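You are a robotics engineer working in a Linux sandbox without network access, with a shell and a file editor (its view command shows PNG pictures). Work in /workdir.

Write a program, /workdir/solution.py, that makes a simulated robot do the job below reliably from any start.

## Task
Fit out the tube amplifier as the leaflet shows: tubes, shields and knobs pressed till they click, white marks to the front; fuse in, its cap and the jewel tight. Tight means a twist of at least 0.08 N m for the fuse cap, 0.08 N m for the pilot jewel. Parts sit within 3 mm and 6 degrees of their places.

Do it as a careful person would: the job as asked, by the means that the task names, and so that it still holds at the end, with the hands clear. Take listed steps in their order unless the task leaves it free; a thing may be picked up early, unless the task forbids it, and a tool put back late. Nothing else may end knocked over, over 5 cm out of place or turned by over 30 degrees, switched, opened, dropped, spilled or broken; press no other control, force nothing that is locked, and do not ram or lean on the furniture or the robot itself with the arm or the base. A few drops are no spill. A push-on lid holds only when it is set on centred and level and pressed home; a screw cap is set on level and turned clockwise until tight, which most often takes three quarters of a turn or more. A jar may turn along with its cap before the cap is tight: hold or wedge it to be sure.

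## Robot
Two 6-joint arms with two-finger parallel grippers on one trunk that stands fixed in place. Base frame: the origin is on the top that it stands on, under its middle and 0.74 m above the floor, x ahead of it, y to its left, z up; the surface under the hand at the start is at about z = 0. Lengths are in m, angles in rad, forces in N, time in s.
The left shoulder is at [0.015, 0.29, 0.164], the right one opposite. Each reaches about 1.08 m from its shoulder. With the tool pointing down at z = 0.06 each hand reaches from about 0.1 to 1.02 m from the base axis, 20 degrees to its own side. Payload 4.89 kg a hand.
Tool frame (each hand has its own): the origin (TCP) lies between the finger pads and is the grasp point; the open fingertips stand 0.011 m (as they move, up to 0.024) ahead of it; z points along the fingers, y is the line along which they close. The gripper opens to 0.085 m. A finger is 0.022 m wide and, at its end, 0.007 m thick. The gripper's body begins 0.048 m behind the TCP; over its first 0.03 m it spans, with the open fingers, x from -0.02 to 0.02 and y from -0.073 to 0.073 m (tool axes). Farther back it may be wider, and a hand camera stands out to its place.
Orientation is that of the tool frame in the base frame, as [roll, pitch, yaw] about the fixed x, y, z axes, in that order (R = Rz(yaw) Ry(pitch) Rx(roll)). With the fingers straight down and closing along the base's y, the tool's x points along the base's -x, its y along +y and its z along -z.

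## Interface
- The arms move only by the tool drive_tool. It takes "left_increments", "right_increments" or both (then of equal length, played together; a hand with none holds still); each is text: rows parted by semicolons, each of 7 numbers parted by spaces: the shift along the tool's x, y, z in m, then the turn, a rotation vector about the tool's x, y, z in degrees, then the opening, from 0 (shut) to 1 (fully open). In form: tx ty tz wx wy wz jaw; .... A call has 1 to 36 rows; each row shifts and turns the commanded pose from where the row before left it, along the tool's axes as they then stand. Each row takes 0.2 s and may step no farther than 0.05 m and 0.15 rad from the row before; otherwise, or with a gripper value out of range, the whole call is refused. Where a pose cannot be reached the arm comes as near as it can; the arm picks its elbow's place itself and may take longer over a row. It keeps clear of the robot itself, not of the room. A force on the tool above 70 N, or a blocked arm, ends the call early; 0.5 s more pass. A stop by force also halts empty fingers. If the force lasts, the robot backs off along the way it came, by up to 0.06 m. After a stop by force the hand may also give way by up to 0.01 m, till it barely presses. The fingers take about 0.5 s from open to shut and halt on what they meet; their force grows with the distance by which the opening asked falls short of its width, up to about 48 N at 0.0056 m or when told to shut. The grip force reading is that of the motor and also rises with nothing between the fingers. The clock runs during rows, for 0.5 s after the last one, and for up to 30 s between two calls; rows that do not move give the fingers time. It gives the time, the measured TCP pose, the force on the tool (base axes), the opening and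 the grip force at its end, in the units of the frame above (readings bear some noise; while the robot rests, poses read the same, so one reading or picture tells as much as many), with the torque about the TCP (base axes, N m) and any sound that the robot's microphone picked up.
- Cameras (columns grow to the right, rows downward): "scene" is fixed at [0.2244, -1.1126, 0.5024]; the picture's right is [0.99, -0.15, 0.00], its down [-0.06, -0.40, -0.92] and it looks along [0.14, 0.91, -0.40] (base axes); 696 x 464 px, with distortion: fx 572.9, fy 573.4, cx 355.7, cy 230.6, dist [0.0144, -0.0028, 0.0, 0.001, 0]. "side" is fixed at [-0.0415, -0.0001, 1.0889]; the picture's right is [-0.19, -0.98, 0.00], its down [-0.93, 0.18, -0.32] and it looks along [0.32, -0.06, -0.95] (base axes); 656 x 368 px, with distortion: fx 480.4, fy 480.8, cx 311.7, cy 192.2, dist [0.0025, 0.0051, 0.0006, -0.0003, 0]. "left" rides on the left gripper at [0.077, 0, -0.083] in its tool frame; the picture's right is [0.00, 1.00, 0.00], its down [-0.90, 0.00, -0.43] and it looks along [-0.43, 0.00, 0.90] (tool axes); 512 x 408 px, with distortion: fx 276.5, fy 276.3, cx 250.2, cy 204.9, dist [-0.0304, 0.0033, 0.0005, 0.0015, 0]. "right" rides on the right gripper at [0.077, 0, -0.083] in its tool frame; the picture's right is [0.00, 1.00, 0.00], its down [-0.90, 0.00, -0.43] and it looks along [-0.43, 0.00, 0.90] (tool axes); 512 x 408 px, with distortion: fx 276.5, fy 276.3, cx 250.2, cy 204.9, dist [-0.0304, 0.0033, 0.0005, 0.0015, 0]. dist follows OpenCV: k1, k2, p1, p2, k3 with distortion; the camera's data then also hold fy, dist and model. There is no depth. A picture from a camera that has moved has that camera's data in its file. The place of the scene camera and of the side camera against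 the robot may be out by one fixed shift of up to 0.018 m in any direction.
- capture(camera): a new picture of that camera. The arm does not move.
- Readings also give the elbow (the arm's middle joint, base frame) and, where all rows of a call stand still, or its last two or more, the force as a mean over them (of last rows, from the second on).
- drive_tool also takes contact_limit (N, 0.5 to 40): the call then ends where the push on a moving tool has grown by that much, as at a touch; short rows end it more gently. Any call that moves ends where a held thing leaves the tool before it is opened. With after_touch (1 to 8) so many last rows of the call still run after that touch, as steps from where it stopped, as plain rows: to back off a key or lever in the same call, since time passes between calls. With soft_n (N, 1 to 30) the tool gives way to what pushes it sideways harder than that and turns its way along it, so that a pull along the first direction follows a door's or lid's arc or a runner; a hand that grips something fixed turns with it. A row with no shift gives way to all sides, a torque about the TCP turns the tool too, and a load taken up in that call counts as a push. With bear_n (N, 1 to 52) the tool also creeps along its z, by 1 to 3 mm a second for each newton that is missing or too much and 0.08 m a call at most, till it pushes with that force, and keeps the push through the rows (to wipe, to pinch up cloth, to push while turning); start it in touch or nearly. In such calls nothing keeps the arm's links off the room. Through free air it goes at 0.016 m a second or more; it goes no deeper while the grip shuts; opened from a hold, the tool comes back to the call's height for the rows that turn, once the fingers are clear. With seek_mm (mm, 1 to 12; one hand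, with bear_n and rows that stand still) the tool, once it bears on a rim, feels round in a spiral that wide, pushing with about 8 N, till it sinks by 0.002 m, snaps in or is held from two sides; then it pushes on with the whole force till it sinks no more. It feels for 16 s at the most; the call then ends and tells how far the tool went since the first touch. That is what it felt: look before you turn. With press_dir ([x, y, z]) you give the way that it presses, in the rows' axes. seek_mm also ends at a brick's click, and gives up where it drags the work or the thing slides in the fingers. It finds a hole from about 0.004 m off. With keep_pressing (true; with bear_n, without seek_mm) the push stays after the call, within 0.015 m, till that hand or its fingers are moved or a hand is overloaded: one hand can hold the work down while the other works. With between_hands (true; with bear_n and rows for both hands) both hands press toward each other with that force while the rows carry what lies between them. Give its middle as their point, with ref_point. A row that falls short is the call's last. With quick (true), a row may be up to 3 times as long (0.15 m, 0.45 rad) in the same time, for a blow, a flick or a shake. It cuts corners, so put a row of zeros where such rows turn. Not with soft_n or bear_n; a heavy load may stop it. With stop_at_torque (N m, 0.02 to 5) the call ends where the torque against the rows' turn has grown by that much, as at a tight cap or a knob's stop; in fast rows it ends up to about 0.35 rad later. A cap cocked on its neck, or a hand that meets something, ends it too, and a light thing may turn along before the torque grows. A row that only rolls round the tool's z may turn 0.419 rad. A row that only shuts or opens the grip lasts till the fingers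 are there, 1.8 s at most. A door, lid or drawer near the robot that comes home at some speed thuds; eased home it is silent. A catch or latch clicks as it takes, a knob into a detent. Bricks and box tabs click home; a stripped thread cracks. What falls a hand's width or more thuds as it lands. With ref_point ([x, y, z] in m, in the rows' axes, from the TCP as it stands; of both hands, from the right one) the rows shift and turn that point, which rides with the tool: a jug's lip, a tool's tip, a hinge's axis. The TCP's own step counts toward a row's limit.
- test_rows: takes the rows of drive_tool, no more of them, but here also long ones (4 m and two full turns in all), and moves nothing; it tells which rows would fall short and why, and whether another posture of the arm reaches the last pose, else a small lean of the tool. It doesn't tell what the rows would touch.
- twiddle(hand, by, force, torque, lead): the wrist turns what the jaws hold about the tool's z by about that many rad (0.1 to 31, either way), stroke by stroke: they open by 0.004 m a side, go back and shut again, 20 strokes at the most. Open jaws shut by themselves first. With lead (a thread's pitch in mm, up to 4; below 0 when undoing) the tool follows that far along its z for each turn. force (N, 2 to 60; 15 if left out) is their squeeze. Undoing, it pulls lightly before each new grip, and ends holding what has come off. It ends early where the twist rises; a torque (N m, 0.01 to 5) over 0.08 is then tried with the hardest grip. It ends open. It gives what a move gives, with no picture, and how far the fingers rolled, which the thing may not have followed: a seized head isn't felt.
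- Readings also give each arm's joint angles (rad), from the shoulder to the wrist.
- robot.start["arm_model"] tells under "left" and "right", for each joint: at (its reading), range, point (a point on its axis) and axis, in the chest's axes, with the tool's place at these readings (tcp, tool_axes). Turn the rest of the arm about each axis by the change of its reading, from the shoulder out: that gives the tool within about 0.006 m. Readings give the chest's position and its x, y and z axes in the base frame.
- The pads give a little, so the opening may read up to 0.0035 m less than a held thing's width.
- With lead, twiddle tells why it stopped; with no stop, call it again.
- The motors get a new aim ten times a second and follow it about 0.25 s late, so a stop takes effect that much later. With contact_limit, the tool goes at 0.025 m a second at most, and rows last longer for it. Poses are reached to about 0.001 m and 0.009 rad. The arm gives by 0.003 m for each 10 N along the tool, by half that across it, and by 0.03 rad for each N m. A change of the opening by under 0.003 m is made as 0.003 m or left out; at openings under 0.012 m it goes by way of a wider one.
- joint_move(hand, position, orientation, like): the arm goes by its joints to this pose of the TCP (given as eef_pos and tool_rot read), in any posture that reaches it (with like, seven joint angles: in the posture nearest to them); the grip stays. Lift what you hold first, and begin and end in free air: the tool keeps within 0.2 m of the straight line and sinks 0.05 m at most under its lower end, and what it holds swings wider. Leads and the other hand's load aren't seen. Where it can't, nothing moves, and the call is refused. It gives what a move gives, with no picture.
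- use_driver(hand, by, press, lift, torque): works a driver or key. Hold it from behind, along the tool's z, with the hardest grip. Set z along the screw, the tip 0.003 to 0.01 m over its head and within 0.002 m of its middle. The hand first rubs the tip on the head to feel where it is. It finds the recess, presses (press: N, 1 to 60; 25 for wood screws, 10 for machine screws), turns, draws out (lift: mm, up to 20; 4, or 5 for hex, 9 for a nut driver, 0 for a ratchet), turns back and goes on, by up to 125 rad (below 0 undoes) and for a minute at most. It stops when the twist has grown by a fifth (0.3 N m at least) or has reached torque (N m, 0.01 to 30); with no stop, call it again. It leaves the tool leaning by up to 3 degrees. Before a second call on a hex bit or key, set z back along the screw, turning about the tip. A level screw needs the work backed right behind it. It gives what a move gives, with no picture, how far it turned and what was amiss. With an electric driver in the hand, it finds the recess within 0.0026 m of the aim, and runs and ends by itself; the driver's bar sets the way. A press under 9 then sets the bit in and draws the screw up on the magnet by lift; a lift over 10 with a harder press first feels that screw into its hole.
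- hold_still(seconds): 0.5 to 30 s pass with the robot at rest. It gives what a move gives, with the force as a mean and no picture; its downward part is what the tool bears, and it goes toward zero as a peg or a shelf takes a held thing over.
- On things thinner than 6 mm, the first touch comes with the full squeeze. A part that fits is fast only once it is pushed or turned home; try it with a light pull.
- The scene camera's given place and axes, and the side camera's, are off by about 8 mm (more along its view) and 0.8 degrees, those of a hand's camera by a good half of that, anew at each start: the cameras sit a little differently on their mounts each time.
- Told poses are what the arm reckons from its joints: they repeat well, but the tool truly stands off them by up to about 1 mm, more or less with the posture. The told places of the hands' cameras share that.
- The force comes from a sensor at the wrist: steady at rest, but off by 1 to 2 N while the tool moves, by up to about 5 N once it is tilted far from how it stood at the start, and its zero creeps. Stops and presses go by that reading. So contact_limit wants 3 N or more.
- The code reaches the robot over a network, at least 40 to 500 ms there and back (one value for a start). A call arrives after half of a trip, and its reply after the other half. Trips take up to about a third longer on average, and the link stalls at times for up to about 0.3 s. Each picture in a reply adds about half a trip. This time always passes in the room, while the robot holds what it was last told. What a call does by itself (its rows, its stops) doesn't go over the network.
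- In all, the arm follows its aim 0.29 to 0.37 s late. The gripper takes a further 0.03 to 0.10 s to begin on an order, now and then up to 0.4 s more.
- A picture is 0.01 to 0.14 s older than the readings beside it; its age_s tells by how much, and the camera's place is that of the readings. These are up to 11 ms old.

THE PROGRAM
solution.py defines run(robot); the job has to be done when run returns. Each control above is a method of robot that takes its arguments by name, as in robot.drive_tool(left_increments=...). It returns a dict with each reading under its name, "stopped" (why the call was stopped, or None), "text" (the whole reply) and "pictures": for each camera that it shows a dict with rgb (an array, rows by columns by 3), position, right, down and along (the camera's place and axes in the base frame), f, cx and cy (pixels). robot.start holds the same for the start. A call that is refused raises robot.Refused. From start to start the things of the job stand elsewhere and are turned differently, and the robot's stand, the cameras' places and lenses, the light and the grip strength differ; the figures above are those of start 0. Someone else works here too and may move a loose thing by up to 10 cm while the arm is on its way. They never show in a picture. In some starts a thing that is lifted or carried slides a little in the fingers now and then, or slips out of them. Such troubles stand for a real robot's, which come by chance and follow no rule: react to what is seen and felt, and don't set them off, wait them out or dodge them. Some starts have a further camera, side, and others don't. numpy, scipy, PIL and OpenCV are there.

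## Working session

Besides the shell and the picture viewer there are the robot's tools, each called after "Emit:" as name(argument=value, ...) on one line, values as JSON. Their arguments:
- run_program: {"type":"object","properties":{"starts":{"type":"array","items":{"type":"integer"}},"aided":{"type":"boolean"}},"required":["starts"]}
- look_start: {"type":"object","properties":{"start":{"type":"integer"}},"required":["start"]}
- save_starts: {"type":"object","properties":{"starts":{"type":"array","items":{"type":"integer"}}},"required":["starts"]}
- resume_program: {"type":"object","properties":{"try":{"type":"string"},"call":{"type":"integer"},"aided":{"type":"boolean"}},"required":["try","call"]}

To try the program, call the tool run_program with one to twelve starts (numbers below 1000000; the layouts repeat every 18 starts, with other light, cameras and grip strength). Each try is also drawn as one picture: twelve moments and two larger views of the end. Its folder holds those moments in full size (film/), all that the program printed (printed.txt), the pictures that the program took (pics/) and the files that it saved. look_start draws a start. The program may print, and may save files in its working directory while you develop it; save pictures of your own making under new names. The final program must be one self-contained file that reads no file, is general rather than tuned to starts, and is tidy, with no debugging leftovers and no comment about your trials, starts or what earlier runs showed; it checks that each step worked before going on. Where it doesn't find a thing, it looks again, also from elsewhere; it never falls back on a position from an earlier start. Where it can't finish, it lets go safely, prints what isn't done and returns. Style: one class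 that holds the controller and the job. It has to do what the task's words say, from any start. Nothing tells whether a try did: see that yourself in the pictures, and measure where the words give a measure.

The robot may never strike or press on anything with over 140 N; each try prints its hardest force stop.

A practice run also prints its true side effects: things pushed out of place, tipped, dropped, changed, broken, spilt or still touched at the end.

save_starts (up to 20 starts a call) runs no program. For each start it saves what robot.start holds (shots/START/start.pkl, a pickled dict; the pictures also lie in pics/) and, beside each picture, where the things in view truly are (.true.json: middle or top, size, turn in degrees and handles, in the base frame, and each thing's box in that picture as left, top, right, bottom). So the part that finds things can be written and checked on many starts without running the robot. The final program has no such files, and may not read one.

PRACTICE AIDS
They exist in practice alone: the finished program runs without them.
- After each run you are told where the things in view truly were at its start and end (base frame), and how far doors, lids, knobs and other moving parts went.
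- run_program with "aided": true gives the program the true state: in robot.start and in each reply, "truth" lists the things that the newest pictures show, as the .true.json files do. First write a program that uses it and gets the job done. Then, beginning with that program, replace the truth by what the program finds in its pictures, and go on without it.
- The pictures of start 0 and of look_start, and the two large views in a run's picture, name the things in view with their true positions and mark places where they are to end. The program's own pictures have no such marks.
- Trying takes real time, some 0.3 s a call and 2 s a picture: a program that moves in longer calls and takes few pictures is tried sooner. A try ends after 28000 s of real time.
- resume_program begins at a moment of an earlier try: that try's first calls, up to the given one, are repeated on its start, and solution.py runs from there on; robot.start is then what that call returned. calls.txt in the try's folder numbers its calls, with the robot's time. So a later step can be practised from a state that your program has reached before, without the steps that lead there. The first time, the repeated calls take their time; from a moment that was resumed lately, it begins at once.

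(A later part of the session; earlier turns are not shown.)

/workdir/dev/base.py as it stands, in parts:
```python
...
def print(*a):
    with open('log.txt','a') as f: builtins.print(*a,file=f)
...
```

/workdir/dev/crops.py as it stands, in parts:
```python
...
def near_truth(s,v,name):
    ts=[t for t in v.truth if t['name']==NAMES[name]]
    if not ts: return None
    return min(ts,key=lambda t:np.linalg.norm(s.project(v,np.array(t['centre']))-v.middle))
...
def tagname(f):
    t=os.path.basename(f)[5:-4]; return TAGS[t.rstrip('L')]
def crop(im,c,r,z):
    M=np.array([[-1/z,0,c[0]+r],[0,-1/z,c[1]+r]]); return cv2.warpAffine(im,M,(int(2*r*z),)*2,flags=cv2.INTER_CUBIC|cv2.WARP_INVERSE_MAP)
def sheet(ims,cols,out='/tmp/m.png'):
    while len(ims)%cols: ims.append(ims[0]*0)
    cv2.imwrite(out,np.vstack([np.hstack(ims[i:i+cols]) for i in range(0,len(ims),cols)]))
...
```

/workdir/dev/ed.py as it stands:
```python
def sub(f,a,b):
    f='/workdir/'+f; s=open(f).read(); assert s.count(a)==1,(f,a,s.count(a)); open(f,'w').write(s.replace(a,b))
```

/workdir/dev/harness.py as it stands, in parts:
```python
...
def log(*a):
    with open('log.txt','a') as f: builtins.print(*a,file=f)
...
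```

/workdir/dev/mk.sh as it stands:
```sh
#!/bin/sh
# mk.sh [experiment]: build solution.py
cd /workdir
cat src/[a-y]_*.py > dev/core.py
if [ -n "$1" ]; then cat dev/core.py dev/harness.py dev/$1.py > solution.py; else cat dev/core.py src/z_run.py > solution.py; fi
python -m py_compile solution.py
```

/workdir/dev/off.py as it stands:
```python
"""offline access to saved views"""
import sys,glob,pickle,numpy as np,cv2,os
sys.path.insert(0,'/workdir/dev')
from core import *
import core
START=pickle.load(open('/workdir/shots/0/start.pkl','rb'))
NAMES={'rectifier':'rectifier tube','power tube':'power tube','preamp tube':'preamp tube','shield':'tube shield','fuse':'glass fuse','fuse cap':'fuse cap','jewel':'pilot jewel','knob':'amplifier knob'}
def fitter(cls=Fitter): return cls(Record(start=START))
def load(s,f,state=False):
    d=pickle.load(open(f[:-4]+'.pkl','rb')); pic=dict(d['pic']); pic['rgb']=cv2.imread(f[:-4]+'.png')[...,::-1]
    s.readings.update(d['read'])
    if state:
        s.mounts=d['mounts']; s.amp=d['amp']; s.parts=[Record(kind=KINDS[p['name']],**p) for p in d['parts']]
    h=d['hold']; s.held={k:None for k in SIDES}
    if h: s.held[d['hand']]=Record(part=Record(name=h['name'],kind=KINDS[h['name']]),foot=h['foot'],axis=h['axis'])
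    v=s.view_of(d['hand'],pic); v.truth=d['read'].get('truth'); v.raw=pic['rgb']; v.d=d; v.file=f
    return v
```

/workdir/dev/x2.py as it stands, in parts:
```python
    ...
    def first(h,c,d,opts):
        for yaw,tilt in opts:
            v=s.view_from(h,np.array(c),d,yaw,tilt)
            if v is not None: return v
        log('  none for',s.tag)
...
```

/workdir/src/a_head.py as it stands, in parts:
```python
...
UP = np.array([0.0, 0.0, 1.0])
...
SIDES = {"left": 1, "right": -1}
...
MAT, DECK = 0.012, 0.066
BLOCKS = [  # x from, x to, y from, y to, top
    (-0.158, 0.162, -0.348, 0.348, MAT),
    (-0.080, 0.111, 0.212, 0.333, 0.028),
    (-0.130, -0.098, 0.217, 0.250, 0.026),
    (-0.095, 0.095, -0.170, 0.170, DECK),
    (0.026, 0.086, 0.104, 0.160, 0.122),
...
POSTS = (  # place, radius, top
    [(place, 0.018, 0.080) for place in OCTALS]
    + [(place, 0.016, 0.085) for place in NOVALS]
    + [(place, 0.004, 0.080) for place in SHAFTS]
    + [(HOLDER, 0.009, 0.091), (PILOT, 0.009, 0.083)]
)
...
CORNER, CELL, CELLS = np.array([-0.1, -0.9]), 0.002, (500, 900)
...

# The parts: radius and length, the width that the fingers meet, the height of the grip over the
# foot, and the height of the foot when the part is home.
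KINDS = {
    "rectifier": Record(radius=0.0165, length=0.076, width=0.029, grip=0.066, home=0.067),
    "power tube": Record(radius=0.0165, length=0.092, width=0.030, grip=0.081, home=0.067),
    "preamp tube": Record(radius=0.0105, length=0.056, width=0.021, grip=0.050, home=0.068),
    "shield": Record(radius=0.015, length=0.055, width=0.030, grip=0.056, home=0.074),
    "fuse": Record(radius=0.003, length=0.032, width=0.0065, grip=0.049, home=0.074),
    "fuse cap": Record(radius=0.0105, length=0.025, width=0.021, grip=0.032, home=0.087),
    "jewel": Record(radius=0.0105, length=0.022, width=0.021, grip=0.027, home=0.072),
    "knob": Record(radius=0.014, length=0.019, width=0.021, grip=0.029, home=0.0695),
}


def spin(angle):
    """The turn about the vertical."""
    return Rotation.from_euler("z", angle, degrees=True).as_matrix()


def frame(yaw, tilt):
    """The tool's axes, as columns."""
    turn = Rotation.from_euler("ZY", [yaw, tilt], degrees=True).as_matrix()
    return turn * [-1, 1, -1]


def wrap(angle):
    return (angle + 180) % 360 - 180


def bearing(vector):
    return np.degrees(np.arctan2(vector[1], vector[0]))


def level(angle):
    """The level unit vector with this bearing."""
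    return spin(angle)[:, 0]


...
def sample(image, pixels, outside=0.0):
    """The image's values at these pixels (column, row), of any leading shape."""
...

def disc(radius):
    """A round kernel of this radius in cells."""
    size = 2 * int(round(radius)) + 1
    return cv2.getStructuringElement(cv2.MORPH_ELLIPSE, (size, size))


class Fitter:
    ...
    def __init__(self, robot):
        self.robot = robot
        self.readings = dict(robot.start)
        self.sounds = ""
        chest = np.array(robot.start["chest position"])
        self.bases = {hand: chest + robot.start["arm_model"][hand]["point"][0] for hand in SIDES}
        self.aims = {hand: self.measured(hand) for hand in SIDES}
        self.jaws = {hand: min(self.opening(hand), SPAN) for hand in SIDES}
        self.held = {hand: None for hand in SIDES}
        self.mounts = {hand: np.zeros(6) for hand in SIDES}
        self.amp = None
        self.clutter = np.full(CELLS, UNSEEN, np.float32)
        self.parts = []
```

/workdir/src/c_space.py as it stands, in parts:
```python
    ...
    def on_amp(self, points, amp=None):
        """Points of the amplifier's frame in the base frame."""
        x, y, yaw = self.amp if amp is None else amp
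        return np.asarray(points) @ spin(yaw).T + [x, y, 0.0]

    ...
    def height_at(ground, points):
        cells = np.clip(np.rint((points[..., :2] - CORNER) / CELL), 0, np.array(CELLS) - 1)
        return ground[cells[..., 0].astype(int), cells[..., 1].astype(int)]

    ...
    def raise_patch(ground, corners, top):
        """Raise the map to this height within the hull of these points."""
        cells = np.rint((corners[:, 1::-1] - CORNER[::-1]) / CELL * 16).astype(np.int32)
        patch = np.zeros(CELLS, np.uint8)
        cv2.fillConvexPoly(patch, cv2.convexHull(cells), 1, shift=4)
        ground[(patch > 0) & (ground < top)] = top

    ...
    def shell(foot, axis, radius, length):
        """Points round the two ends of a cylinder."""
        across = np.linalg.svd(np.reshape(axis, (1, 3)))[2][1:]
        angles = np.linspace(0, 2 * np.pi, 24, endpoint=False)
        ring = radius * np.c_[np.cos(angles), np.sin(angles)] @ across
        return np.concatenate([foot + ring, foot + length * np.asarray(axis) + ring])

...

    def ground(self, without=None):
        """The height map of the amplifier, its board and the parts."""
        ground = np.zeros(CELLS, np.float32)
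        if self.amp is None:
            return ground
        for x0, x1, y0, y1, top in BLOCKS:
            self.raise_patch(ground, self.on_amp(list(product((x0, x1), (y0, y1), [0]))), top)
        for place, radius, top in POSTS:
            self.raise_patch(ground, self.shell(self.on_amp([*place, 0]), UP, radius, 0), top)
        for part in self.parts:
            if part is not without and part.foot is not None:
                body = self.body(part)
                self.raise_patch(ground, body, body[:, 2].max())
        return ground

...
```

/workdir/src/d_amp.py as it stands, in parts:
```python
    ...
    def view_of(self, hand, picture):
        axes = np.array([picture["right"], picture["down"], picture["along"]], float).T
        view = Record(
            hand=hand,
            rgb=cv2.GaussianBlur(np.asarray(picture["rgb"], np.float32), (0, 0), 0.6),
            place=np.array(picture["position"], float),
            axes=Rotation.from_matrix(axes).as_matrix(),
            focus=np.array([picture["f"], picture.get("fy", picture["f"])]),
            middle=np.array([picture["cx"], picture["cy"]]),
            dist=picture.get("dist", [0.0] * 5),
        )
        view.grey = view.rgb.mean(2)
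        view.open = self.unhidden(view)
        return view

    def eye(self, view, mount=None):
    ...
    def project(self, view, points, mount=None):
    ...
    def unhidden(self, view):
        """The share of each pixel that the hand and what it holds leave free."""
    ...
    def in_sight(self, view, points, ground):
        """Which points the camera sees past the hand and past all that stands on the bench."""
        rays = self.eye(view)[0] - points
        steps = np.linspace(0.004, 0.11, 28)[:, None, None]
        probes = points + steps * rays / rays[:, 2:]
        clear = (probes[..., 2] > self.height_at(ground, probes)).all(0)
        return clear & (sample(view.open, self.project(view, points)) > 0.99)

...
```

View /tmp/m.png

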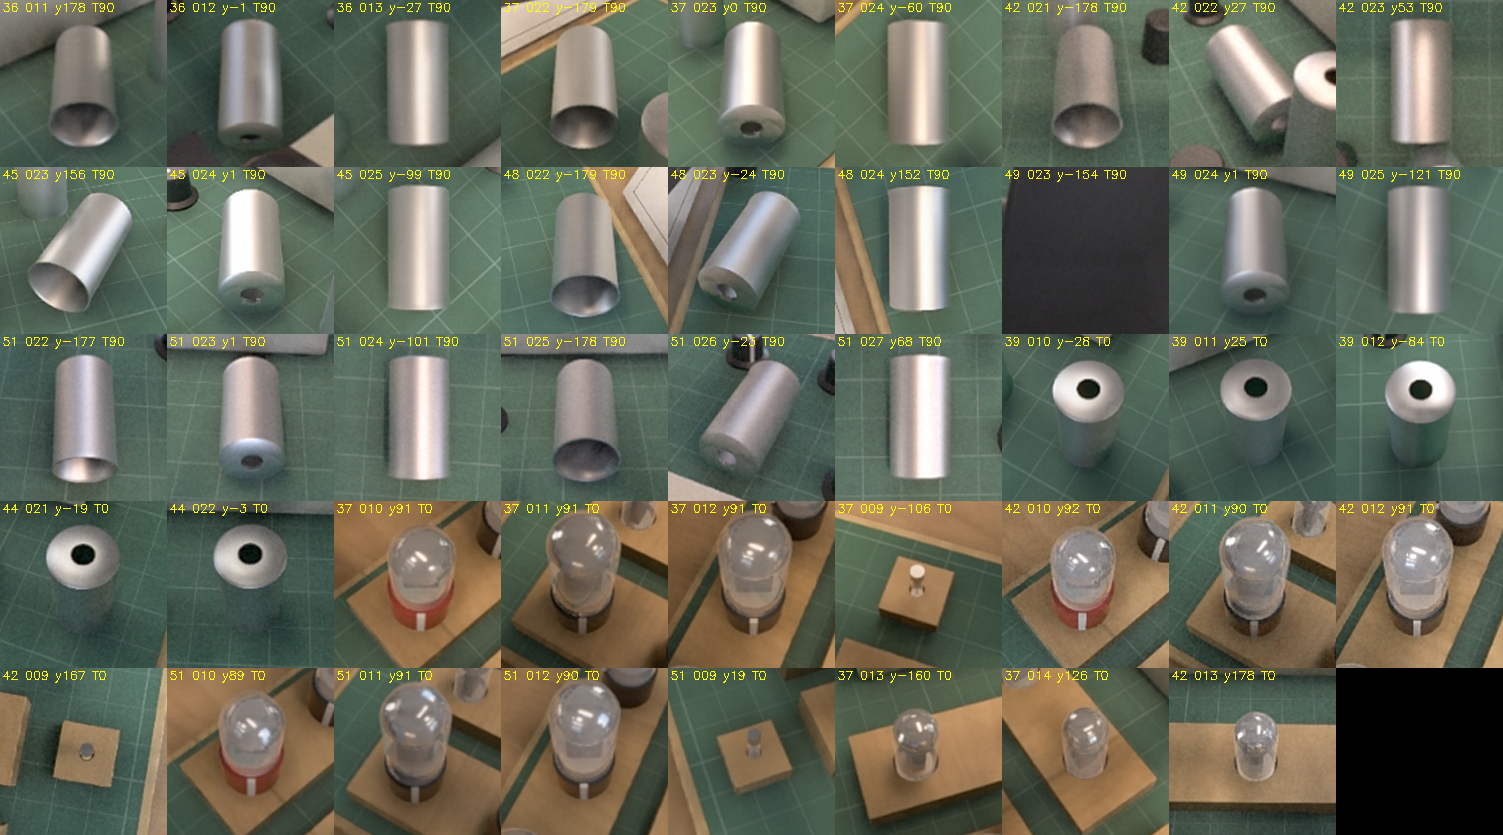

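```bash
cd /workdir
python - <<'E'
import sys; sys.path.insert(0,'dev')
from ed import sub
s=open('/workdir/src/a_head.py').read()
i=s.index('# The parts:'); j=s.index('def spin')
s=s[:i]+'''# The parts: radius and length, the width that the fingers meet, the height of the grip over the
# foot, the height of the foot when the part is home, and its looks as bands from foot to top
# (from and to as height and radius in mm, and the shade of the band).
DARK, LIGHT, RED, GLASS, MIRROR = range(5)
KINDS = {
    "rectifier": Record(
        radius=0.0165, length=0.076, width=0.029, grip=0.066, home=0.067,
        bands=[(14, 16.5, 31, 16.5, RED), (31, 14, 52, 14, MIRROR), (52, 14, 62, 14, GLASS),
               (62, 14, 69, 12.2, GLASS), (69, 12.2, 74, 7.2, GLASS), (74, 7.2, 76, 0, GLASS)]),
    "power tube": Record(
        radius=0.0165, length=0.092, width=0.030, grip=0.081, home=0.067,
        bands=[(14, 16.5, 31, 16.5, DARK), (31, 15, 62, 15, MIRROR), (62, 15, 77, 15, GLASS),
               (77, 15, 84.5, 13, GLASS), (84.5, 13, 90, 7.5, GLASS), (90, 7.5, 92, 0, GLASS)]),
    "preamp tube": Record(
        radius=0.0105, length=0.056, width=0.021, grip=0.050, home=0.068,
        bands=[(16, 10.5, 36, 10.5, MIRROR), (36, 10.5, 44, 10.5, GLASS), (44, 10.5, 49, 9, GLASS),
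               (49, 9, 53, 5, GLASS), (53, 5, 56, 0, GLASS)]),
    "shield": Record(
        radius=0.015, length=0.055, width=0.030, grip=0.056, home=0.074,
        bands=[(0, 15, 53, 15, MIRROR), (53, 15, 55, 4.8, LIGHT), (55, 4.8, 55.1, 0, DARK)]),
    "fuse": Record(
        radius=0.003, length=0.032, width=0.0065, grip=0.049, home=0.074,
        bands=[(12, 3.2, 26, 3.2, MIRROR), (26, 3.2, 32, 3.2, GLASS)]),
    "fuse cap": Record(
        radius=0.0105, length=0.025, width=0.021, grip=0.032, home=0.087,
        bands=[(0, 10.5, 25, 10.5, DARK)]),
    "jewel": Record(
        radius=0.0105, length=0.022, width=0.021, grip=0.027, home=0.072,
        bands=[(-0.1, 0, 0, 6.5, RED), (0, 6.5, 0.1, 10.5, LIGHT), (0.1, 10.5, 13, 10.5, MIRROR),
               (13, 9, 17.5, 7.8, RED), (17.5, 7.8, 21, 4.3, RED), (21, 4.3, 22, 0, RED)]),
    "knob": Record(
        radius=0.014, length=0.019, width=0.021, grip=0.029, home=0.0695,
        bands=[(0, 14, 3, 14, DARK), (3, 10.5, 19, 9.8, DARK)]),
}


'''+s[j:]
open('/workdir/src/a_head.py','w').write(s)
sub('src/a_head.py','''        self.amp = None
''','''        self.palettes = {hand: {} for hand in SIDES}
        self.amp = None
        self.bare = np.zeros(CELLS, bool)
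''')
sub('src/a_head.py','''def disc(radius):''','''def ramp(value, low, high):
    """0 at low, 1 at high and in a straight line between them."""
    return np.clip((value - low) / (high - low), 0, 1)


def disc(radius):''')
sub('src/c_space.py','''    def ground(self, without=None):
        """The height map of the amplifier, its board and the parts."""
        ground = np.zeros(CELLS, np.float32)
        if self.amp is None:
            return ground
        for x0, x1, y0, y1, top in BLOCKS:
            self.raise_patch(ground, self.on_amp(list(product((x0, x1), (y0, y1), [0]))), top)
        for place, radius, top in POSTS:
            self.raise_patch(ground, self.shell(self.on_amp([*place, 0]), UP, radius, 0), top)
''','''    def fixtures(self):
        """The height map of the bare amplifier and its board."""
        ground = np.zeros(CELLS, np.float32)
        if self.amp is not None:
            for x0, x1, y0, y1, top in BLOCKS:
                self.raise_patch(ground, self.on_amp(list(product((x0, x1), (y0, y1), [0]))), top)
            for place, radius, top in POSTS:
                self.raise_patch(ground, self.shell(self.on_amp([*place, 0]), UP, radius, 0), top)
        return ground

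    def ground(self, without=None):
        """The height map of the amplifier, its board and the parts."""
        ground = self.fixtures()
''')
sub('src/d_amp.py','''        view.open = self.unhidden(view)
''','''        view.open = self.unhidden(view)
        view.shades = None
''')
E
cat > src/e_parts.py <<'E'
    # ---- The loose parts

    def palette(self, view):
        """The colours of the mat, the table and the deck as this camera sees them."""
        x, y = np.meshgrid(np.arange(-0.24, 0.24, 0.008), np.arange(-0.46, 0.46, 0.008))
        ground = cv2.dilate(self.ground(), disc(2))
        palette = self.palettes[view.hand]
        for name, height, share in (("mat", MAT, 50), ("table", 0.0, 50), ("deck", DECK, 70)):
            points = self.on_amp(np.stack([x, y, np.full_like(x, height)], -1).reshape(-1, 3))
            points = points[abs(self.height_at(ground, points) - height) < 0.001]
            points = points[self.in_sight(view, points, ground)]
            if len(points) > 250 or (len(points) and name not in palette):
                palette[name] = np.percentile(sample(view.rgb, self.project(view, points)), share, axis=0)
        return palette

    def shades(self, view):
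        """How well each pixel agrees with each shade and, last, with the bare bench: -1 to 1."""
        if view.shades is None:
            palette = self.palette(view)
            white = palette["deck"] * [0.92, 1.0, 1.18]

            def tint(rgb):
                logs = np.log(rgb / white + 0.04)
                return logs - logs.mean(-1, keepdims=True)

            tints = tint(view.rgb)
            bench = np.zeros_like(view.grey)
            for name, dimmest in (("mat", 0.2), ("table", 0.3)):
                own = tint(palette[name])
                likeness = ramp(tints @ own / (own @ own), 0.3, 0.6)
                bench = np.maximum(bench, likeness * ramp(view.grey / palette[name].mean(), dimmest, dimmest + 0.15))
            red = ramp(tints[..., 0] - tints[..., 1], 0.55, 0.85)
            bench = bench * (1 - red)
            grey = (1 - bench) * (1 - red)
            glow = view.grey / white.mean()
            view.bench = bench.astype(np.float32)
            shares = [grey * ramp(glow, 0.65, 0.45), grey * ramp(glow, 0.25, 0.45), red, grey,
                      0.5 + grey / 4, bench]
            known = view.open * self.unblocked(view)
            view.known = known
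            view.shades = [((2 * share - 1) * known).astype(np.float32) for share in shares]
        return view.shades

    def unblocked(self, view):
        """1 for the pixels that the amplifier does not fill."""
        mask = np.ones(view.grey.shape, np.uint8)
        for x0, x1, y0, y1, top in BLOCKS:
            if top >= DECK:
                corners = self.on_amp(list(product((x0, x1), (y0, y1), (MAT, top))))
                pixels = np.clip(self.project(view, corners), -3000, 3000).astype(np.int32)
                cv2.fillConvexPoly(mask, cv2.convexHull(pixels), 0)
        return cv2.erode(mask, disc(1))

    def sketch(self, view, part):
        """How a part would look: the corner of a patch, and in it each shade's and a border's share."""
        rings = self.shell(np.zeros(3), part.axis, 1.0, 0)[:24]
        eye = (self.eye(view)[0] - part.foot) @ part.axis * 1000
        lying = abs(part.axis[2]) < 0.5
        layers = []
        for low, inner, high, outer, shade in sorted(part.kind.bands, key=lambda band: -abs(band[0] + band[2] - 2 * eye)):
            points = np.concatenate([low * part.axis + inner * rings, high * part.axis + outer * rings])
            layers.append((self.project(view, part.foot + points / 1000), LIGHT if lying and shade == MIRROR else shade))
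        pixels = np.concatenate([layer[0] for layer in layers])
        corner = np.floor(pixels.min(0)) - 5
        size = np.ceil(pixels.max(0) - corner).astype(int) + 6
        if size.max() > 300:
            return None
        labels = np.full(size[::-1] * 3, 255, np.uint8)
        for outline, shade in layers:
            fine = np.rint(((outline - corner) * 3 + 1) * 16).astype(np.int32)
            cv2.fillConvexPoly(labels, cv2.convexHull(fine), shade, shift=4)
        labels[(labels == 255) & (cv2.erode(labels, disc(12)) < 255)] = MIRROR + 1
        shares = {shade: cv2.resize(np.float32(labels == shade), tuple(size), interpolation=cv2.INTER_AREA)
                  for shade in {layer[1] for layer in layers} | {MIRROR + 1}}
        return corner, shares

    def match(self, views, part, reach):
        """The part shifted, by up to this much, to where it fits the pictures best; with a score."""
        ticks = np.linspace(-reach, reach, 21)
        shifts = np.stack([*np.meshgrid(ticks, ticks), np.zeros((21, 21))], -1)
        middle = part.foot + part.axis * part.kind.length * 0.6
        total, weight = np.zeros((21, 21)), 0.3
        for view in views:
            drawn = self.sketch(view, part)
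            if drawn is None:
                continue
            corner, shares = drawn
            moves = self.project(view, middle + shifts) - self.project(view, middle)
            margin = int(np.abs(moves).max()) + 2
            rows, columns = shares[MIRROR + 1].shape
            window = np.float32([[1, 0, margin - corner[0]], [0, 1, margin - corner[1]]])
            size = (columns + 2 * margin, rows + 2 * margin)
            shades = self.shades(view)
            inside = sum(share.sum() * (0.5 if shade == MIRROR else 1) for shade, share in shares.items() if shade <= MIRROR)
            scores = seen = 0.0
            for shade, share in shares.items():
                share = share * (0.6 / inside if shade <= MIRROR else 0.4 / share.sum())
                scores += cv2.matchTemplate(cv2.warpAffine(shades[shade], window, size), share, cv2.TM_CCORR)
                known = cv2.warpAffine(view.known, window, size)[margin:-margin, margin:-margin]
                seen += (known * share).sum() * (0.5 if shade == MIRROR else 1)
            if seen > 0.5:
                total += sample(scores, moves + margin)
                weight += seen
        best = np.unravel_index(total.argmax(), total.shape)
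        found = Record(**vars(part))
        found.foot = part.foot + shifts[best]
        found.score = total[best] / max(weight - 0.3, 0.8)
        return found

    @staticmethod
    def resting(name, middle, axis, floor):
        """A part that rests on this floor with its middle over this point."""
        kind = KINDS[name]
        lift = kind.radius if abs(axis[2]) < 0.5 else kind.length / 2
        foot = np.array([*middle[:2], floor + lift]) - axis * kind.length / 2
        return Record(name=name, kind=kind, foot=foot, axis=axis, mark=None, score=0.0)

    @staticmethod
    def middle(part):
        return part.foot + part.axis * part.kind.length / 2

    def refine(self, views, part, reach):
        """Fit a part's place, and its heading if it lies, more and more finely."""
        part = self.match(views, part, reach)
        for turn, reach in ((8, 0.004), (4, 0.002), (2, 0.002)):
            tries = [part]
            if abs(part.axis[2]) < 0.5:
                for sign in (-1, 1):
                    tries.append(Record(**vars(part)))
                    tries[-1].axis = spin(sign * turn) @ part.axis
                    tries[-1].foot = self.middle(part) - tries[-1].axis * part.kind.length / 2
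            part = max((self.match(views, guess, reach) for guess in tries), key=lambda fit: fit.score)
        return part

    def seeds(self, view):
        """Rays through the blobs of a picture that are as thick as a part."""
        self.shades(view)
        blobs = np.uint8((view.bench < 0.5) & (view.known > 0.5))
        blobs = cv2.morphologyEx(blobs, cv2.MORPH_CLOSE, disc(1))
        place, axes = self.eye(view)
        pixel = place[2] / view.focus[0]
        depth = cv2.GaussianBlur(cv2.distanceTransform(blobs, cv2.DIST_L2, 5), (0, 0), 1.0) * pixel
        peaks = (depth == cv2.dilate(depth, disc(0.012 / pixel))) & (depth > 0.005) & (depth < 0.022)
        centres = cv2.connectedComponentsWithStats(cv2.dilate(np.uint8(peaks), disc(2)))[3][1:]
        return np.c_[(centres - view.middle) / view.focus, np.ones(len(centres))] @ axes.T

    def guesses(self, view, ray, names, floors):
        """Each way in which a part of these kinds might rest where a ray meets the bench."""
        place = self.eye(view)[0]

        def meet(height):
            return place + ray * (height - place[2]) / ray[2]

        floor = float(self.height_at(floors, meet(0.022)))
        if floor > MAT + 0.001 or ray[2] > -0.3:
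            return []
        guesses = []
        for name in names:
            kind = KINDS[name]
            axes = [UP, -UP] if name == "jewel" else [UP]
            if name != "knob":
                axes += [level(angle) for angle in range(0, 180 if name in ("shield", "fuse cap") else 360, 20)]
            for axis in axes:
                height = kind.radius if abs(axis[2]) < 0.5 else kind.length * (1.0 if name == "shield" else 0.6)
                guesses.append(self.resting(name, meet(floor + height), axis, floor))
        return guesses

    def detect(self, views, names):
        """The parts of these kinds that the pictures show, the surest first."""
        floors = self.fixtures()
        tried, found = [], []
        for view in views:
            for ray in self.seeds(view):
                guesses = self.guesses(view, ray, names, floors)
                if not guesses or any(np.linalg.norm(self.middle(guesses[0]) - point) < 0.012 for point in tried):
                    continue
                tried.append(self.middle(guesses[0]))
                fits = [self.match([view], guess, 0.008 + guess.kind.length / 6) for guess in guesses]
                fits = [fit for fit in sorted(fits, key=lambda fit: -fit.score)[:8] if fit.score > 0.35]
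                fits = sorted((self.match(views, fit, 0.008) for fit in fits), key=lambda fit: -fit.score)
                found += [self.refine(views, fit, 0.004) for fit in fits[:3]]
        return sorted(found, key=lambda part: -part.score)

E
sh dev/mk.sh; cd dev; cat > t1.py <<'E'
from crops import *
import time
INV={v:k for k,v in NAMES.items()}
R=['shield','knob','fuse cap','jewel']
for run in sorted(glob.glob('../runs/022*')):
    if len(sys.argv)>1 and run[-2:] not in sys.argv[1:]: continue
    s=fitter(); vs=[v for v in (load(s,f,True) for f in sorted(glob.glob(run+'/v*survey.png'))) if v.hand=='right']; s.parts=[]
    T={}
    for v in vs:
        for t in v.truth:
            if INV.get(t['name']) in R: T[(t['name'],round(t['centre'][0],2),round(t['centre'][1],2))]=t
    c=time.process_time(); F=s.detect(vs,R); print(run[-2:],len(vs),'cpu',round(time.process_time()-c,1))
    used=set(); out=[]
    def d(p): return '%s%s%.2f'%(p.name[0],'^v-'[0 if p.axis[2]>.5 else 1 if p.axis[2]<-.5 else 2],p.score)
    for t in T.values():
        near=[(i,p) for i,p in enumerate(F) if np.linalg.norm(s.middle(p)[:2]-t['centre'][:2])<.025]; used|={i for i,p in near}
        if not near: out.append('MISS '+t['name']); continue
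        p=near[0][1]; ok=p.name==INV[t['name']] and abs(np.degrees(np.arccos(p.axis[2]))-t['tilt'])<30
        alt=[q for i,q in near if q.name!=p.name or abs(q.axis[2]-p.axis[2])>.5]
        out.append(('' if ok else 'WRONG(%s) '%t['name'])+d(p)+'/%.1f'%(np.linalg.norm(s.middle(p)[:2]-t['centre'][:2])*1000)+('('+d(alt[0])+')' if alt else ''))
    print('  ',' '.join(out)); print('   other',[d(p) for i,p in enumerate(F) if i not in used][:4])
    ims=[]
    for v in vs: ims.append(np.uint8(127+127*np.dstack([v.shades[DARK],v.shades[LIGHT],v.shades[RED]]))[::-1,::-1])
    cv2.imwrite('/tmp/sh%s.png'%run[-2:],np.hstack(ims))
E
python t1.py
```

```text
36 3 cpu 5.2
   s^0.80/1.3(s-0.20) s^0.77/1.4(s-0.17) s-0.74/2.1(s^0.48) f^0.81/0.6(f-0.63) j^0.70/0.8(jv0.35) k^0.65/1.6(f^0.63) k^0.70/1.2(f^0.65) k^0.72/1.0(f^0.69) k^0.74/1.6(f^0.70)
   other ['j^0.62', 'j^0.59', 'f-0.59', 'f-0.58']
37 3 cpu 7.8
   s-0.72/1.9 s^0.76/2.3(s-0.18) s^0.78/2.1(s-0.21) f-0.77/0.6(k^0.66) j^0.71/1.3(jv0.36) k^0.67/2.3(f^0.64) k^0.67/1.5(f^0.59) k^0.64/1.5(f^0.59) k^0.72/1.5(f^0.69)
   other ['j^0.59', 'j^0.59', 's^0.52', 's-0.51']
39 3 cpu 7.4
   s^0.78/2.0 s^0.79/1.0(s-0.20) s^0.77/0.8(s-0.18) f-0.78/1.5(f^0.75) j^0.70/2.0(jv0.35) k^0.60/0.9(f^0.56) k^0.54/0.8(f^0.42) k^0.59/0.9(f^0.54) k^0.72/1.4(f^0.67)
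   other ['j^0.59', 'j^0.58', 's-0.50', 's-0.49']
42 3 cpu 6.6
   s^0.78/1.8(s-0.17) s^0.71/1.9(s-0.28) s-0.73/1.9 f^0.78/1.4(f-0.61) jv0.50/2.4(j-0.21) k^0.63/2.2(f^0.58) k^0.62/0.8(f^0.53) k^0.60/1.1(f^0.56) k^0.62/1.6(f^0.59)
   other ['s-0.75', 's-0.70', 'j^0.60', 'j^0.59']
44 3 cpu 6.3
   s^0.75/1.9 s^0.76/1.8 s^0.75/1.8(s-0.17) f^0.74/0.5(f-0.54) j-0.62/1.1 k^0.63/1.2(f^0.58) k^0.58/0.7(f^0.49) k^0.64/1.2(f^0.60) k^0.72/1.5(f^0.68)
   other ['j^0.60', 's-0.60', 's^0.59', 'j^0.59']
45 3 cpu 6.4
   s^0.79/1.9 s^0.80/1.6(s-0.20) s-0.82/3.7 f^0.71/1.3(f-0.57) jv0.76/2.9 k^0.65/1.2(f^0.59) k^0.66/0.5(f^0.55) k^0.67/0.7(f^0.60) k^0.75/1.2(f^0.69)
   other ['s-0.62', 's-0.60', 'j^0.59', 'j^0.59']
46 3 cpu 6.2
   s^0.80/1.4(s-0.20) s^0.79/1.1(s-0.23) s^0.77/1.6(s-0.22) f-0.74/0.3 j^0.64/0.7 k^0.69/0.9(f^0.64) k^0.70/0.6(f^0.63) k^0.70/1.3(f^0.67) k^0.58/0.7(f^0.53)
   other ['j^0.60', 'j^0.59', 's-0.48', 's-0.48']
48 3 cpu 5.1
   s-0.80/1.4(s^0.51) s^0.79/1.4(s-0.19) s^0.80/2.2(s-0.20) f^0.62/0.5(k^0.51) j-0.76/1.1 k^0.61/2.9(f^0.59) k^0.58/1.7(f^0.53) k^0.57/2.3(f^0.53) k^0.65/2.2(f^0.63)
   other ['j^0.59', 'j^0.58', 's^0.52', 'j-0.49']
49 3 cpu 7.3
   s^0.80/2.0 s-0.73/4.5 s^0.77/2.2(s-0.23) f-0.78/1.0(f^0.75) j^0.76/1.5(jv0.34) k^0.67/1.9(f^0.62) k^0.70/1.1(f^0.64) k^0.74/0.9(f^0.70) k^0.72/0.9(f^0.67)
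   other ['s-0.66', 's-0.64', 's-0.62', 'j^0.61']
51 3 cpu 7.0
   s^0.79/1.9 s-0.82/5.1(s^0.53) s-0.81/3.2(s^0.50) f^0.80/1.1(f-0.60) j-0.76/0.6 k^0.64/2.4(f^0.58) k^0.60/1.5(f^0.48) k^0.63/1.4(f^0.56) k^0.65/2.0(f^0.58)
   other ['j^0.60', 'j^0.59', 's-0.56', 's-0.54']cat: src/z_run.py: No such file or directory
```

```bash
cd /workdir/dev; printf '\n\ndef run(robot):\n    Fitter(robot).work()\n' > ../src/z_run.py; python -c "
import cv2,numpy as np
cv2.imwrite('/tmp/m.png',np.vstack([cv2.imread('/tmp/sh%d.png'%k) for k in (42,48)]))"
```

```text
(no output)
```

View /tmp/m.png

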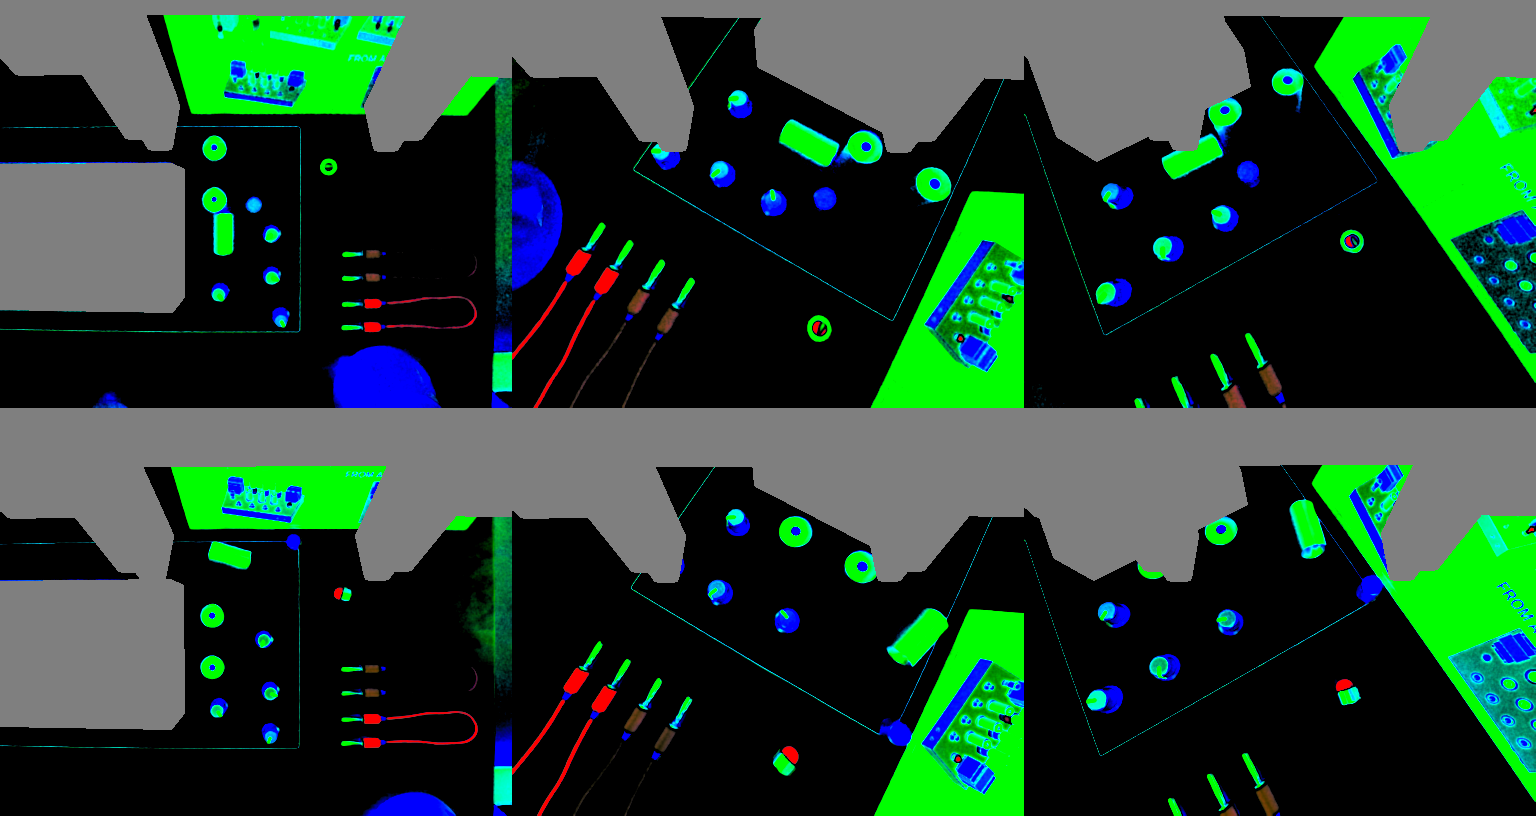

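```bash
cd /workdir/dev; sed -i 's/GLASS/GREY/g' ../src/*.py; python - <<'E'
from ed import sub
sub('src/a_head.py','DARK, LIGHT, RED, GREY, MIRROR = range(5)','DARK, LIGHT, RED, GREY, DIM, BENCH, MIRROR = range(7)')
sub('src/a_head.py','(-0.1, 0, 0, 6.5, RED)','(-0.1, 0, 0, 6.8, DIM)')
sub('src/a_head.py','(0, 6.5, 0.1, 10.5, LIGHT)','(0, 6.8, 0.1, 10.5, LIGHT)')
sub('src/a_head.py','(55, 4.8, 55.1, 0, DARK)','(55, 4.8, 55.1, 0, DIM)')
sub('src/a_head.py','[(0, 14, 3, 14, DARK), (3, 10.5, 19, 9.8, DARK)]','[(0, 14, 3, 14, DARK), (3, 10.5, 18.9, 9.8, GREY), (18.9, 9.8, 19, 0, GREY)]')
sub('src/e_parts.py','''                      0.5 + grey / 4, bench]''','''                      ramp(glow, 0.55, 0.35), bench]''')
sub('src/e_parts.py','''        labels[(labels == 255) & (cv2.erode(labels, disc(12)) < 255)] = MIRROR + 1
        shares = {shade: cv2.resize(np.float32(labels == shade), tuple(size), interpolation=cv2.INTER_AREA)
                  for shade in {layer[1] for layer in layers} | {MIRROR + 1}}
        return corner, shares
''','''        labels[(labels == 255) & (cv2.erode(labels, disc(12)) < 255)] = BENCH
        shares = {shade: cv2.resize(np.float32(labels == shade), tuple(size), interpolation=cv2.INTER_AREA)
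                  for shade in range(MIRROR) if (labels == shade).any()}
        inside = sum(share.sum() for shade, share in shares.items() if shade != BENCH)
        return corner, {shade: share * (0.4 / share.sum() if shade == BENCH else 0.6 / inside)
                        for shade, share in shares.items()}
''')
s=open('../src/e_parts.py').read(); i=s.index('            rows, columns = shares[MIRROR'); j=s.index('        best = np.unravel_index(total')
s=s[:i]+'''            rows, columns = shares[BENCH].shape
            window = np.float32([[1, 0, margin - corner[0]], [0, 1, margin - corner[1]]])
            size = (columns + 2 * margin, rows + 2 * margin)
            shades = self.shades(view)
            known = cv2.warpAffine(view.known, window, size)[margin:-margin, margin:-margin]
            seen = (known * sum(shares.values())).sum()
            if seen > 0.5:
                scores = sum(cv2.matchTemplate(cv2.warpAffine(shades[shade], window, size), share, cv2.TM_CCORR)
                             for shade, share in shares.items())
                total += sample(scores, moves + margin)
                weight += seen
'''+s[j:]
s=s.replace('total, weight = np.zeros((21, 21)), 0.3','total, weight = np.zeros((21, 21)), 0.0').replace('max(weight - 0.3, 0.8)','max(weight, 0.9, 0.5 * len(views))')
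s=s.replace('''        if floor > MAT + 0.001 or ray[2] > -0.3:
''','''        x, y = (meet(0.022) - self.on_amp([0, 0, 0])) @ spin(self.amp[2])[:, :2]
        if floor > MAT + 0.001 or ray[2] > -0.3 or abs(x) > 0.32 or abs(y) > 0.53:
''')
open('../src/e_parts.py','w').write(s)
E
sh mk.sh; python t1.py; cat > t2.py <<'E'
from crops import *
import collections
res=collections.defaultdict(list); s=fitter(); rng=np.random.default_rng(0)
for f in sorted(glob.glob('../runs/022*/v*.png')):
    tag=os.path.basename(f)[5:-4]
    if tag in('find','cal'): continue
    v=load(s,f,True)
    if tag=='survey': s.shades(v); continue
    name=tagname(f); t=near_truth(s,v,name)
    if t is None or (len(sys.argv)>1 and tag not in sys.argv[1:]): continue
    c=np.array(t['centre']); k=KINDS[name]
    axs=[UP] if t['tilt']<45 else [-UP] if t['tilt']>135 else [level(t['yaw'])] if name=='shield' else [level(t['yaw']+e) for e in(90,-90)]
    floor=0 if c[2]<0.015 else 0.012 if name not in('rectifier','power tube') else 0.014
    p=max((s.refine([v],s.resting(name,c+rng.normal(0,.002,3),spin(rng.normal(0,5))@a,floor),0.008) for a in axs),key=lambda p:p.score)
    e=(s.middle(p)-c)*1000; ax=s.eye(v)[1]; d=c-s.eye(v)[0]; r=level(bearing(d))
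    res[tag+('v' if t['tilt']>135 else '')].append((p.score,e@r,e@np.cross(UP,r),(bearing(p.axis)-t['yaw']+45)%90-45 if abs(p.axis[2])<.5 else 0,np.degrees(np.arctan2(np.hypot(*d[:2]),-d[2])),f))
for k,r in res.items():
    a=np.array([x[:5] for x in r]); print('%-11s n%3d score %.2f min %.2f  away %.2f+-%.2f side %.2f+-%.2f head %.1f+-%.1f'%(k,len(a),a[:,0].mean(),a[:,0].min(),a[:,1].mean(),a[:,1].std(),a[:,2].mean(),a[:,2].std(),a[:,3].mean(),a[:,3].std()),r[a[:,0].argmin()][5][16:24])
    if len(sys.argv)>1:
        for x in r: print('   ',np.round(x[:5],2),x[5][16:24])
E
python t2.py
```

```text
36 3 cpu 4.7
   s^0.93/1.0(s-0.20) s^0.89/1.4(s-0.17) s-0.74/2.1(s^0.47) f^0.81/0.6(f-0.63) j^0.76/0.8 k^0.77/1.6(f^0.63) k^0.81/1.2(f^0.65) k^0.80/1.2(f^0.69) k^0.79/1.6(f^0.70)
   other ['j^0.73', 'j^0.71']
37 3 cpu 6.5
   s-0.72/1.9 s^0.88/2.3(s-0.18) s^0.88/2.1(s-0.21) f-0.77/0.6(k^0.66) j^0.74/1.3 k^0.79/2.3(f^0.64) k^0.82/1.5(f^0.59) k^0.82/1.5(f^0.59) k^0.78/1.5(f^0.69)
   other ['j^0.71', 'j^0.70', 'f-0.43', 'f-0.40']
39 3 cpu 6.0
   s^0.91/2.0 s^0.91/1.0(s-0.20) s^0.90/0.8(s-0.18) f-0.78/1.5(f^0.75) j^0.76/1.8 k^0.76/1.0(f^0.56) k^0.82/0.6(f^0.42) k^0.80/1.1(f^0.54) k^0.78/1.4(f^0.67)
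   other ['j^0.71', 'j^0.70', 's-0.50', 's-0.49']
42 3 cpu 5.4
   s^0.91/1.4(s-0.17) s^0.80/1.5(s-0.28) s-0.73/1.9 f^0.78/1.4(f-0.61) jv0.65/2.6(k^0.34) k^0.78/1.7(f^0.58) k^0.83/0.8(f^0.53) k^0.82/1.0(f^0.56) k^0.79/1.6(f^0.59)
   other ['j^0.72', 'j^0.70', 'k^0.33', 'f-0.33']
44 3 cpu 4.0
   s^0.88/1.9 s^0.87/1.8 s^0.86/1.8(s-0.17) f^0.74/0.5(f-0.54) j-0.62/1.1 k^0.74/1.2(f^0.58) k^0.82/0.7(f^0.49) k^0.80/1.2(f^0.60) k^0.77/2.1(f^0.68)
   other ['j^0.72', 'j^0.71', 's^0.21']
45 3 cpu 5.2
   s^0.91/1.6 s^0.91/1.6(s-0.20) s-0.82/3.7 f^0.71/1.3(f-0.57) jv0.88/2.9 k^0.78/1.0(f^0.59) k^0.82/0.5(f^0.55) k^0.83/0.7(f^0.60) k^0.80/0.7(f^0.69)
   other ['j^0.71', 'j^0.71', 'f-0.43', 'f-0.42']
46 3 cpu 4.4
   s^0.92/1.0(s-0.20) s^0.91/1.1(s-0.23) s^0.88/1.5(s-0.22) f-0.74/0.3 j^0.68/0.4 k^0.79/1.2(f^0.64) k^0.82/0.6(f^0.63) k^0.80/1.3(f^0.67) k^0.77/1.1(f^0.53)
   other ['j^0.72', 'j^0.71', 'k^0.24', 'f-0.11']
48 3 cpu 3.9
   s-0.80/1.4(s^0.52) s^0.91/1.4(s-0.19) s^0.90/2.1(s-0.20) f^0.62/0.5(k^0.51) j-0.76/1.1 k^0.75/2.5(f^0.59) k^0.72/1.3(f^0.53) k^0.73/2.3(f^0.53) k^0.75/2.5(f^0.63)
   other ['j^0.71', 'j^0.71', 's^0.28', 's^0.25']
49 3 cpu 5.8
   s^0.93/2.0 s-0.73/4.5 s^0.90/2.1(s-0.23) f-0.78/1.0(f^0.75) j^0.84/1.5 k^0.79/1.1(f^0.62) k^0.83/1.1(f^0.64) k^0.81/0.9(f^0.70) k^0.77/1.5(f^0.67)
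   other ['j^0.73', 'j^0.72', 's-0.50', 's-0.50']
51 3 cpu 5.6
   s^0.92/2.2(s-0.17) s-0.82/5.1(s^0.52) s-0.81/3.2(s^0.51) f^0.80/1.1(f-0.60) j-0.76/0.6 k^0.78/2.2(f^0.58) k^0.80/1.5(f^0.48) k^0.80/1.4(f^0.56) k^0.79/2.0(f^0.58)
   other ['j^0.71', 'j^0.71', 's^0.36', 's-0.16']
shield      n 13 score 0.88 min 0.71  away 1.34+-0.47 side 0.20+-0.48 head 0.0+-0.0 t48/v025
shieldL     n 24 score 0.66 min 0.00  away 2.07+-3.39 side -0.25+-3.13 head 0.1+-1.2 t49/v023
fusecap     n  6 score 0.79 min 0.69  away 0.99+-0.34 side 0.14+-0.49 head 0.0+-0.0 t42/v024
jewel       n  5 score 0.81 min 0.74  away 0.97+-0.72 side -0.19+-0.30 head 0.0+-0.0 t37/v027
knob        n 40 score 0.86 min 0.74  away 0.63+-0.57 side 0.22+-0.47 head 0.0+-0.0 t48/v032
fuse        n  8 score 0.51 min 0.25  away 0.68+-1.14 side -0.37+-0.88 head 0.0+-0.0 t45/v009
rectifier   n  8 score 0.75 min 0.72  away 1.70+-1.03 side -0.06+-1.02 head 0.0+-0.0 t48/v010
powertube   n 16 score 0.71 min 0.63  away 1.99+-1.11 side 0.61+-1.20 head 0.0+-0.0 t44/v011
preamptube  n 13 score 0.75 min 0.59  away 2.78+-1.44 side 0.34+-1.12 head 0.0+-0.0 t45/v014
fusecapL    n 11 score 0.83 min 0.70  away -0.29+-0.75 side 0.42+-0.89 head 1.8+-2.6 t39/v013
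jewelv      n  2 score 0.84 min 0.84  away 2.22+-0.36 side -2.49+-0.40 head 0.0+-0.0 t45/v027
jewelL      n  9 score 0.59 min 0.28  away 1.56+-1.97 side 0.00+-0.48 head 0.6+-7.7 t44/v024
```

```bash
cd /workdir/dev; cat > ov.py <<'E'
from crops import *
def overlay(s,v,p,r,size=250,shade=False):
    z=size/(2*r); c=s.project(v,s.middle(p))
    src=(255*(v.raw[...,::-1]/255)**0.7).astype(np.uint8)
    if shade: s.shades(v); src=np.uint8(127+127*np.dstack([v.shades[DARK],v.shades[LIGHT],v.shades[RED]]))
    im=crop(src,c,r,z); rings=s.shell(np.zeros(3),p.axis,1.0,0)[:24]
    for a,b,cc,d,sh in p.kind.bands:
        for h,rr in((a,b),(cc,d)):
            for q in (c+r-s.project(v,p.foot+(h*p.axis+rr*rings)/1000))*z: cv2.circle(im,(int(round(q[0])),int(round(q[1]))),0,(0,255,255) if not shade else (255,255,255),-1)
    return im
if __name__=='__main__':
  s=fitter(); ims=[]; ims2=[]
  for f in sys.argv[1:]:
    run,n=f.split('/'); f=glob.glob(f'../runs/022_start{run}/v*{n}.png')[0]
    for g in sorted(glob.glob(os.path.dirname(f)+'/v*survey.png')): s.shades(load(s,g,True))
    v=load(s,f,True); name=tagname(f); t=near_truth(s,v,name); c=np.array(t['centre']); k=KINDS[name]
    axs=[UP] if t['tilt']<45 else [-UP] if t['tilt']>135 else [level(t['yaw'])] if name=='shield' else [level(t['yaw']+e) for e in(90,-90)]
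    floor=0 if c[2]<0.015 else 0.012 if name not in('rectifier','power tube') else 0.014
    p=max((s.match([v],s.resting(name,c,a,floor),0.0001) for a in axs),key=lambda p:p.score)
    r=22+k.length*400; ims.append(overlay(s,v,p,r)); ims2.append(overlay(s,v,p,r,shade=True))
  sheet(ims[:6]+ims2[:6]+ims[6:]+ims2[6:],6)
E
python ov.py 51/rectifier 49/powertube 49/preamptube 45/fuse 39/shield 51/023_shieldL 44/024_jewelL 44/025_jewelL 45/jewel 49/jewel 36/fusecap 51/knob
```

```text
Traceback (most recent call last):
  File "/workdir/dev/ov.py", line 21, in <module>
    sheet(ims[:6]+ims2[:6]+ims[6:]+ims2[6:],6)
    ~~~~~^^^^^^^^^^^^^^^^^^^^^^^^^^^^^^^^^^^^^
  File "/workdir/dev/crops.py", line 13, in sheet
    cv2.imwrite(out,np.vstack([np.hstack(ims[i:i+cols]) for i in range(0,len(ims),cols)]))
                               ~~~~~~~~~^^^^^^^^^^^^^^^
ValueError: all the input array dimensions except for the concatenation axis must match exactly, but along dimension 0, the array at index 0 has size 250 and the array at index 2 has size 249
```

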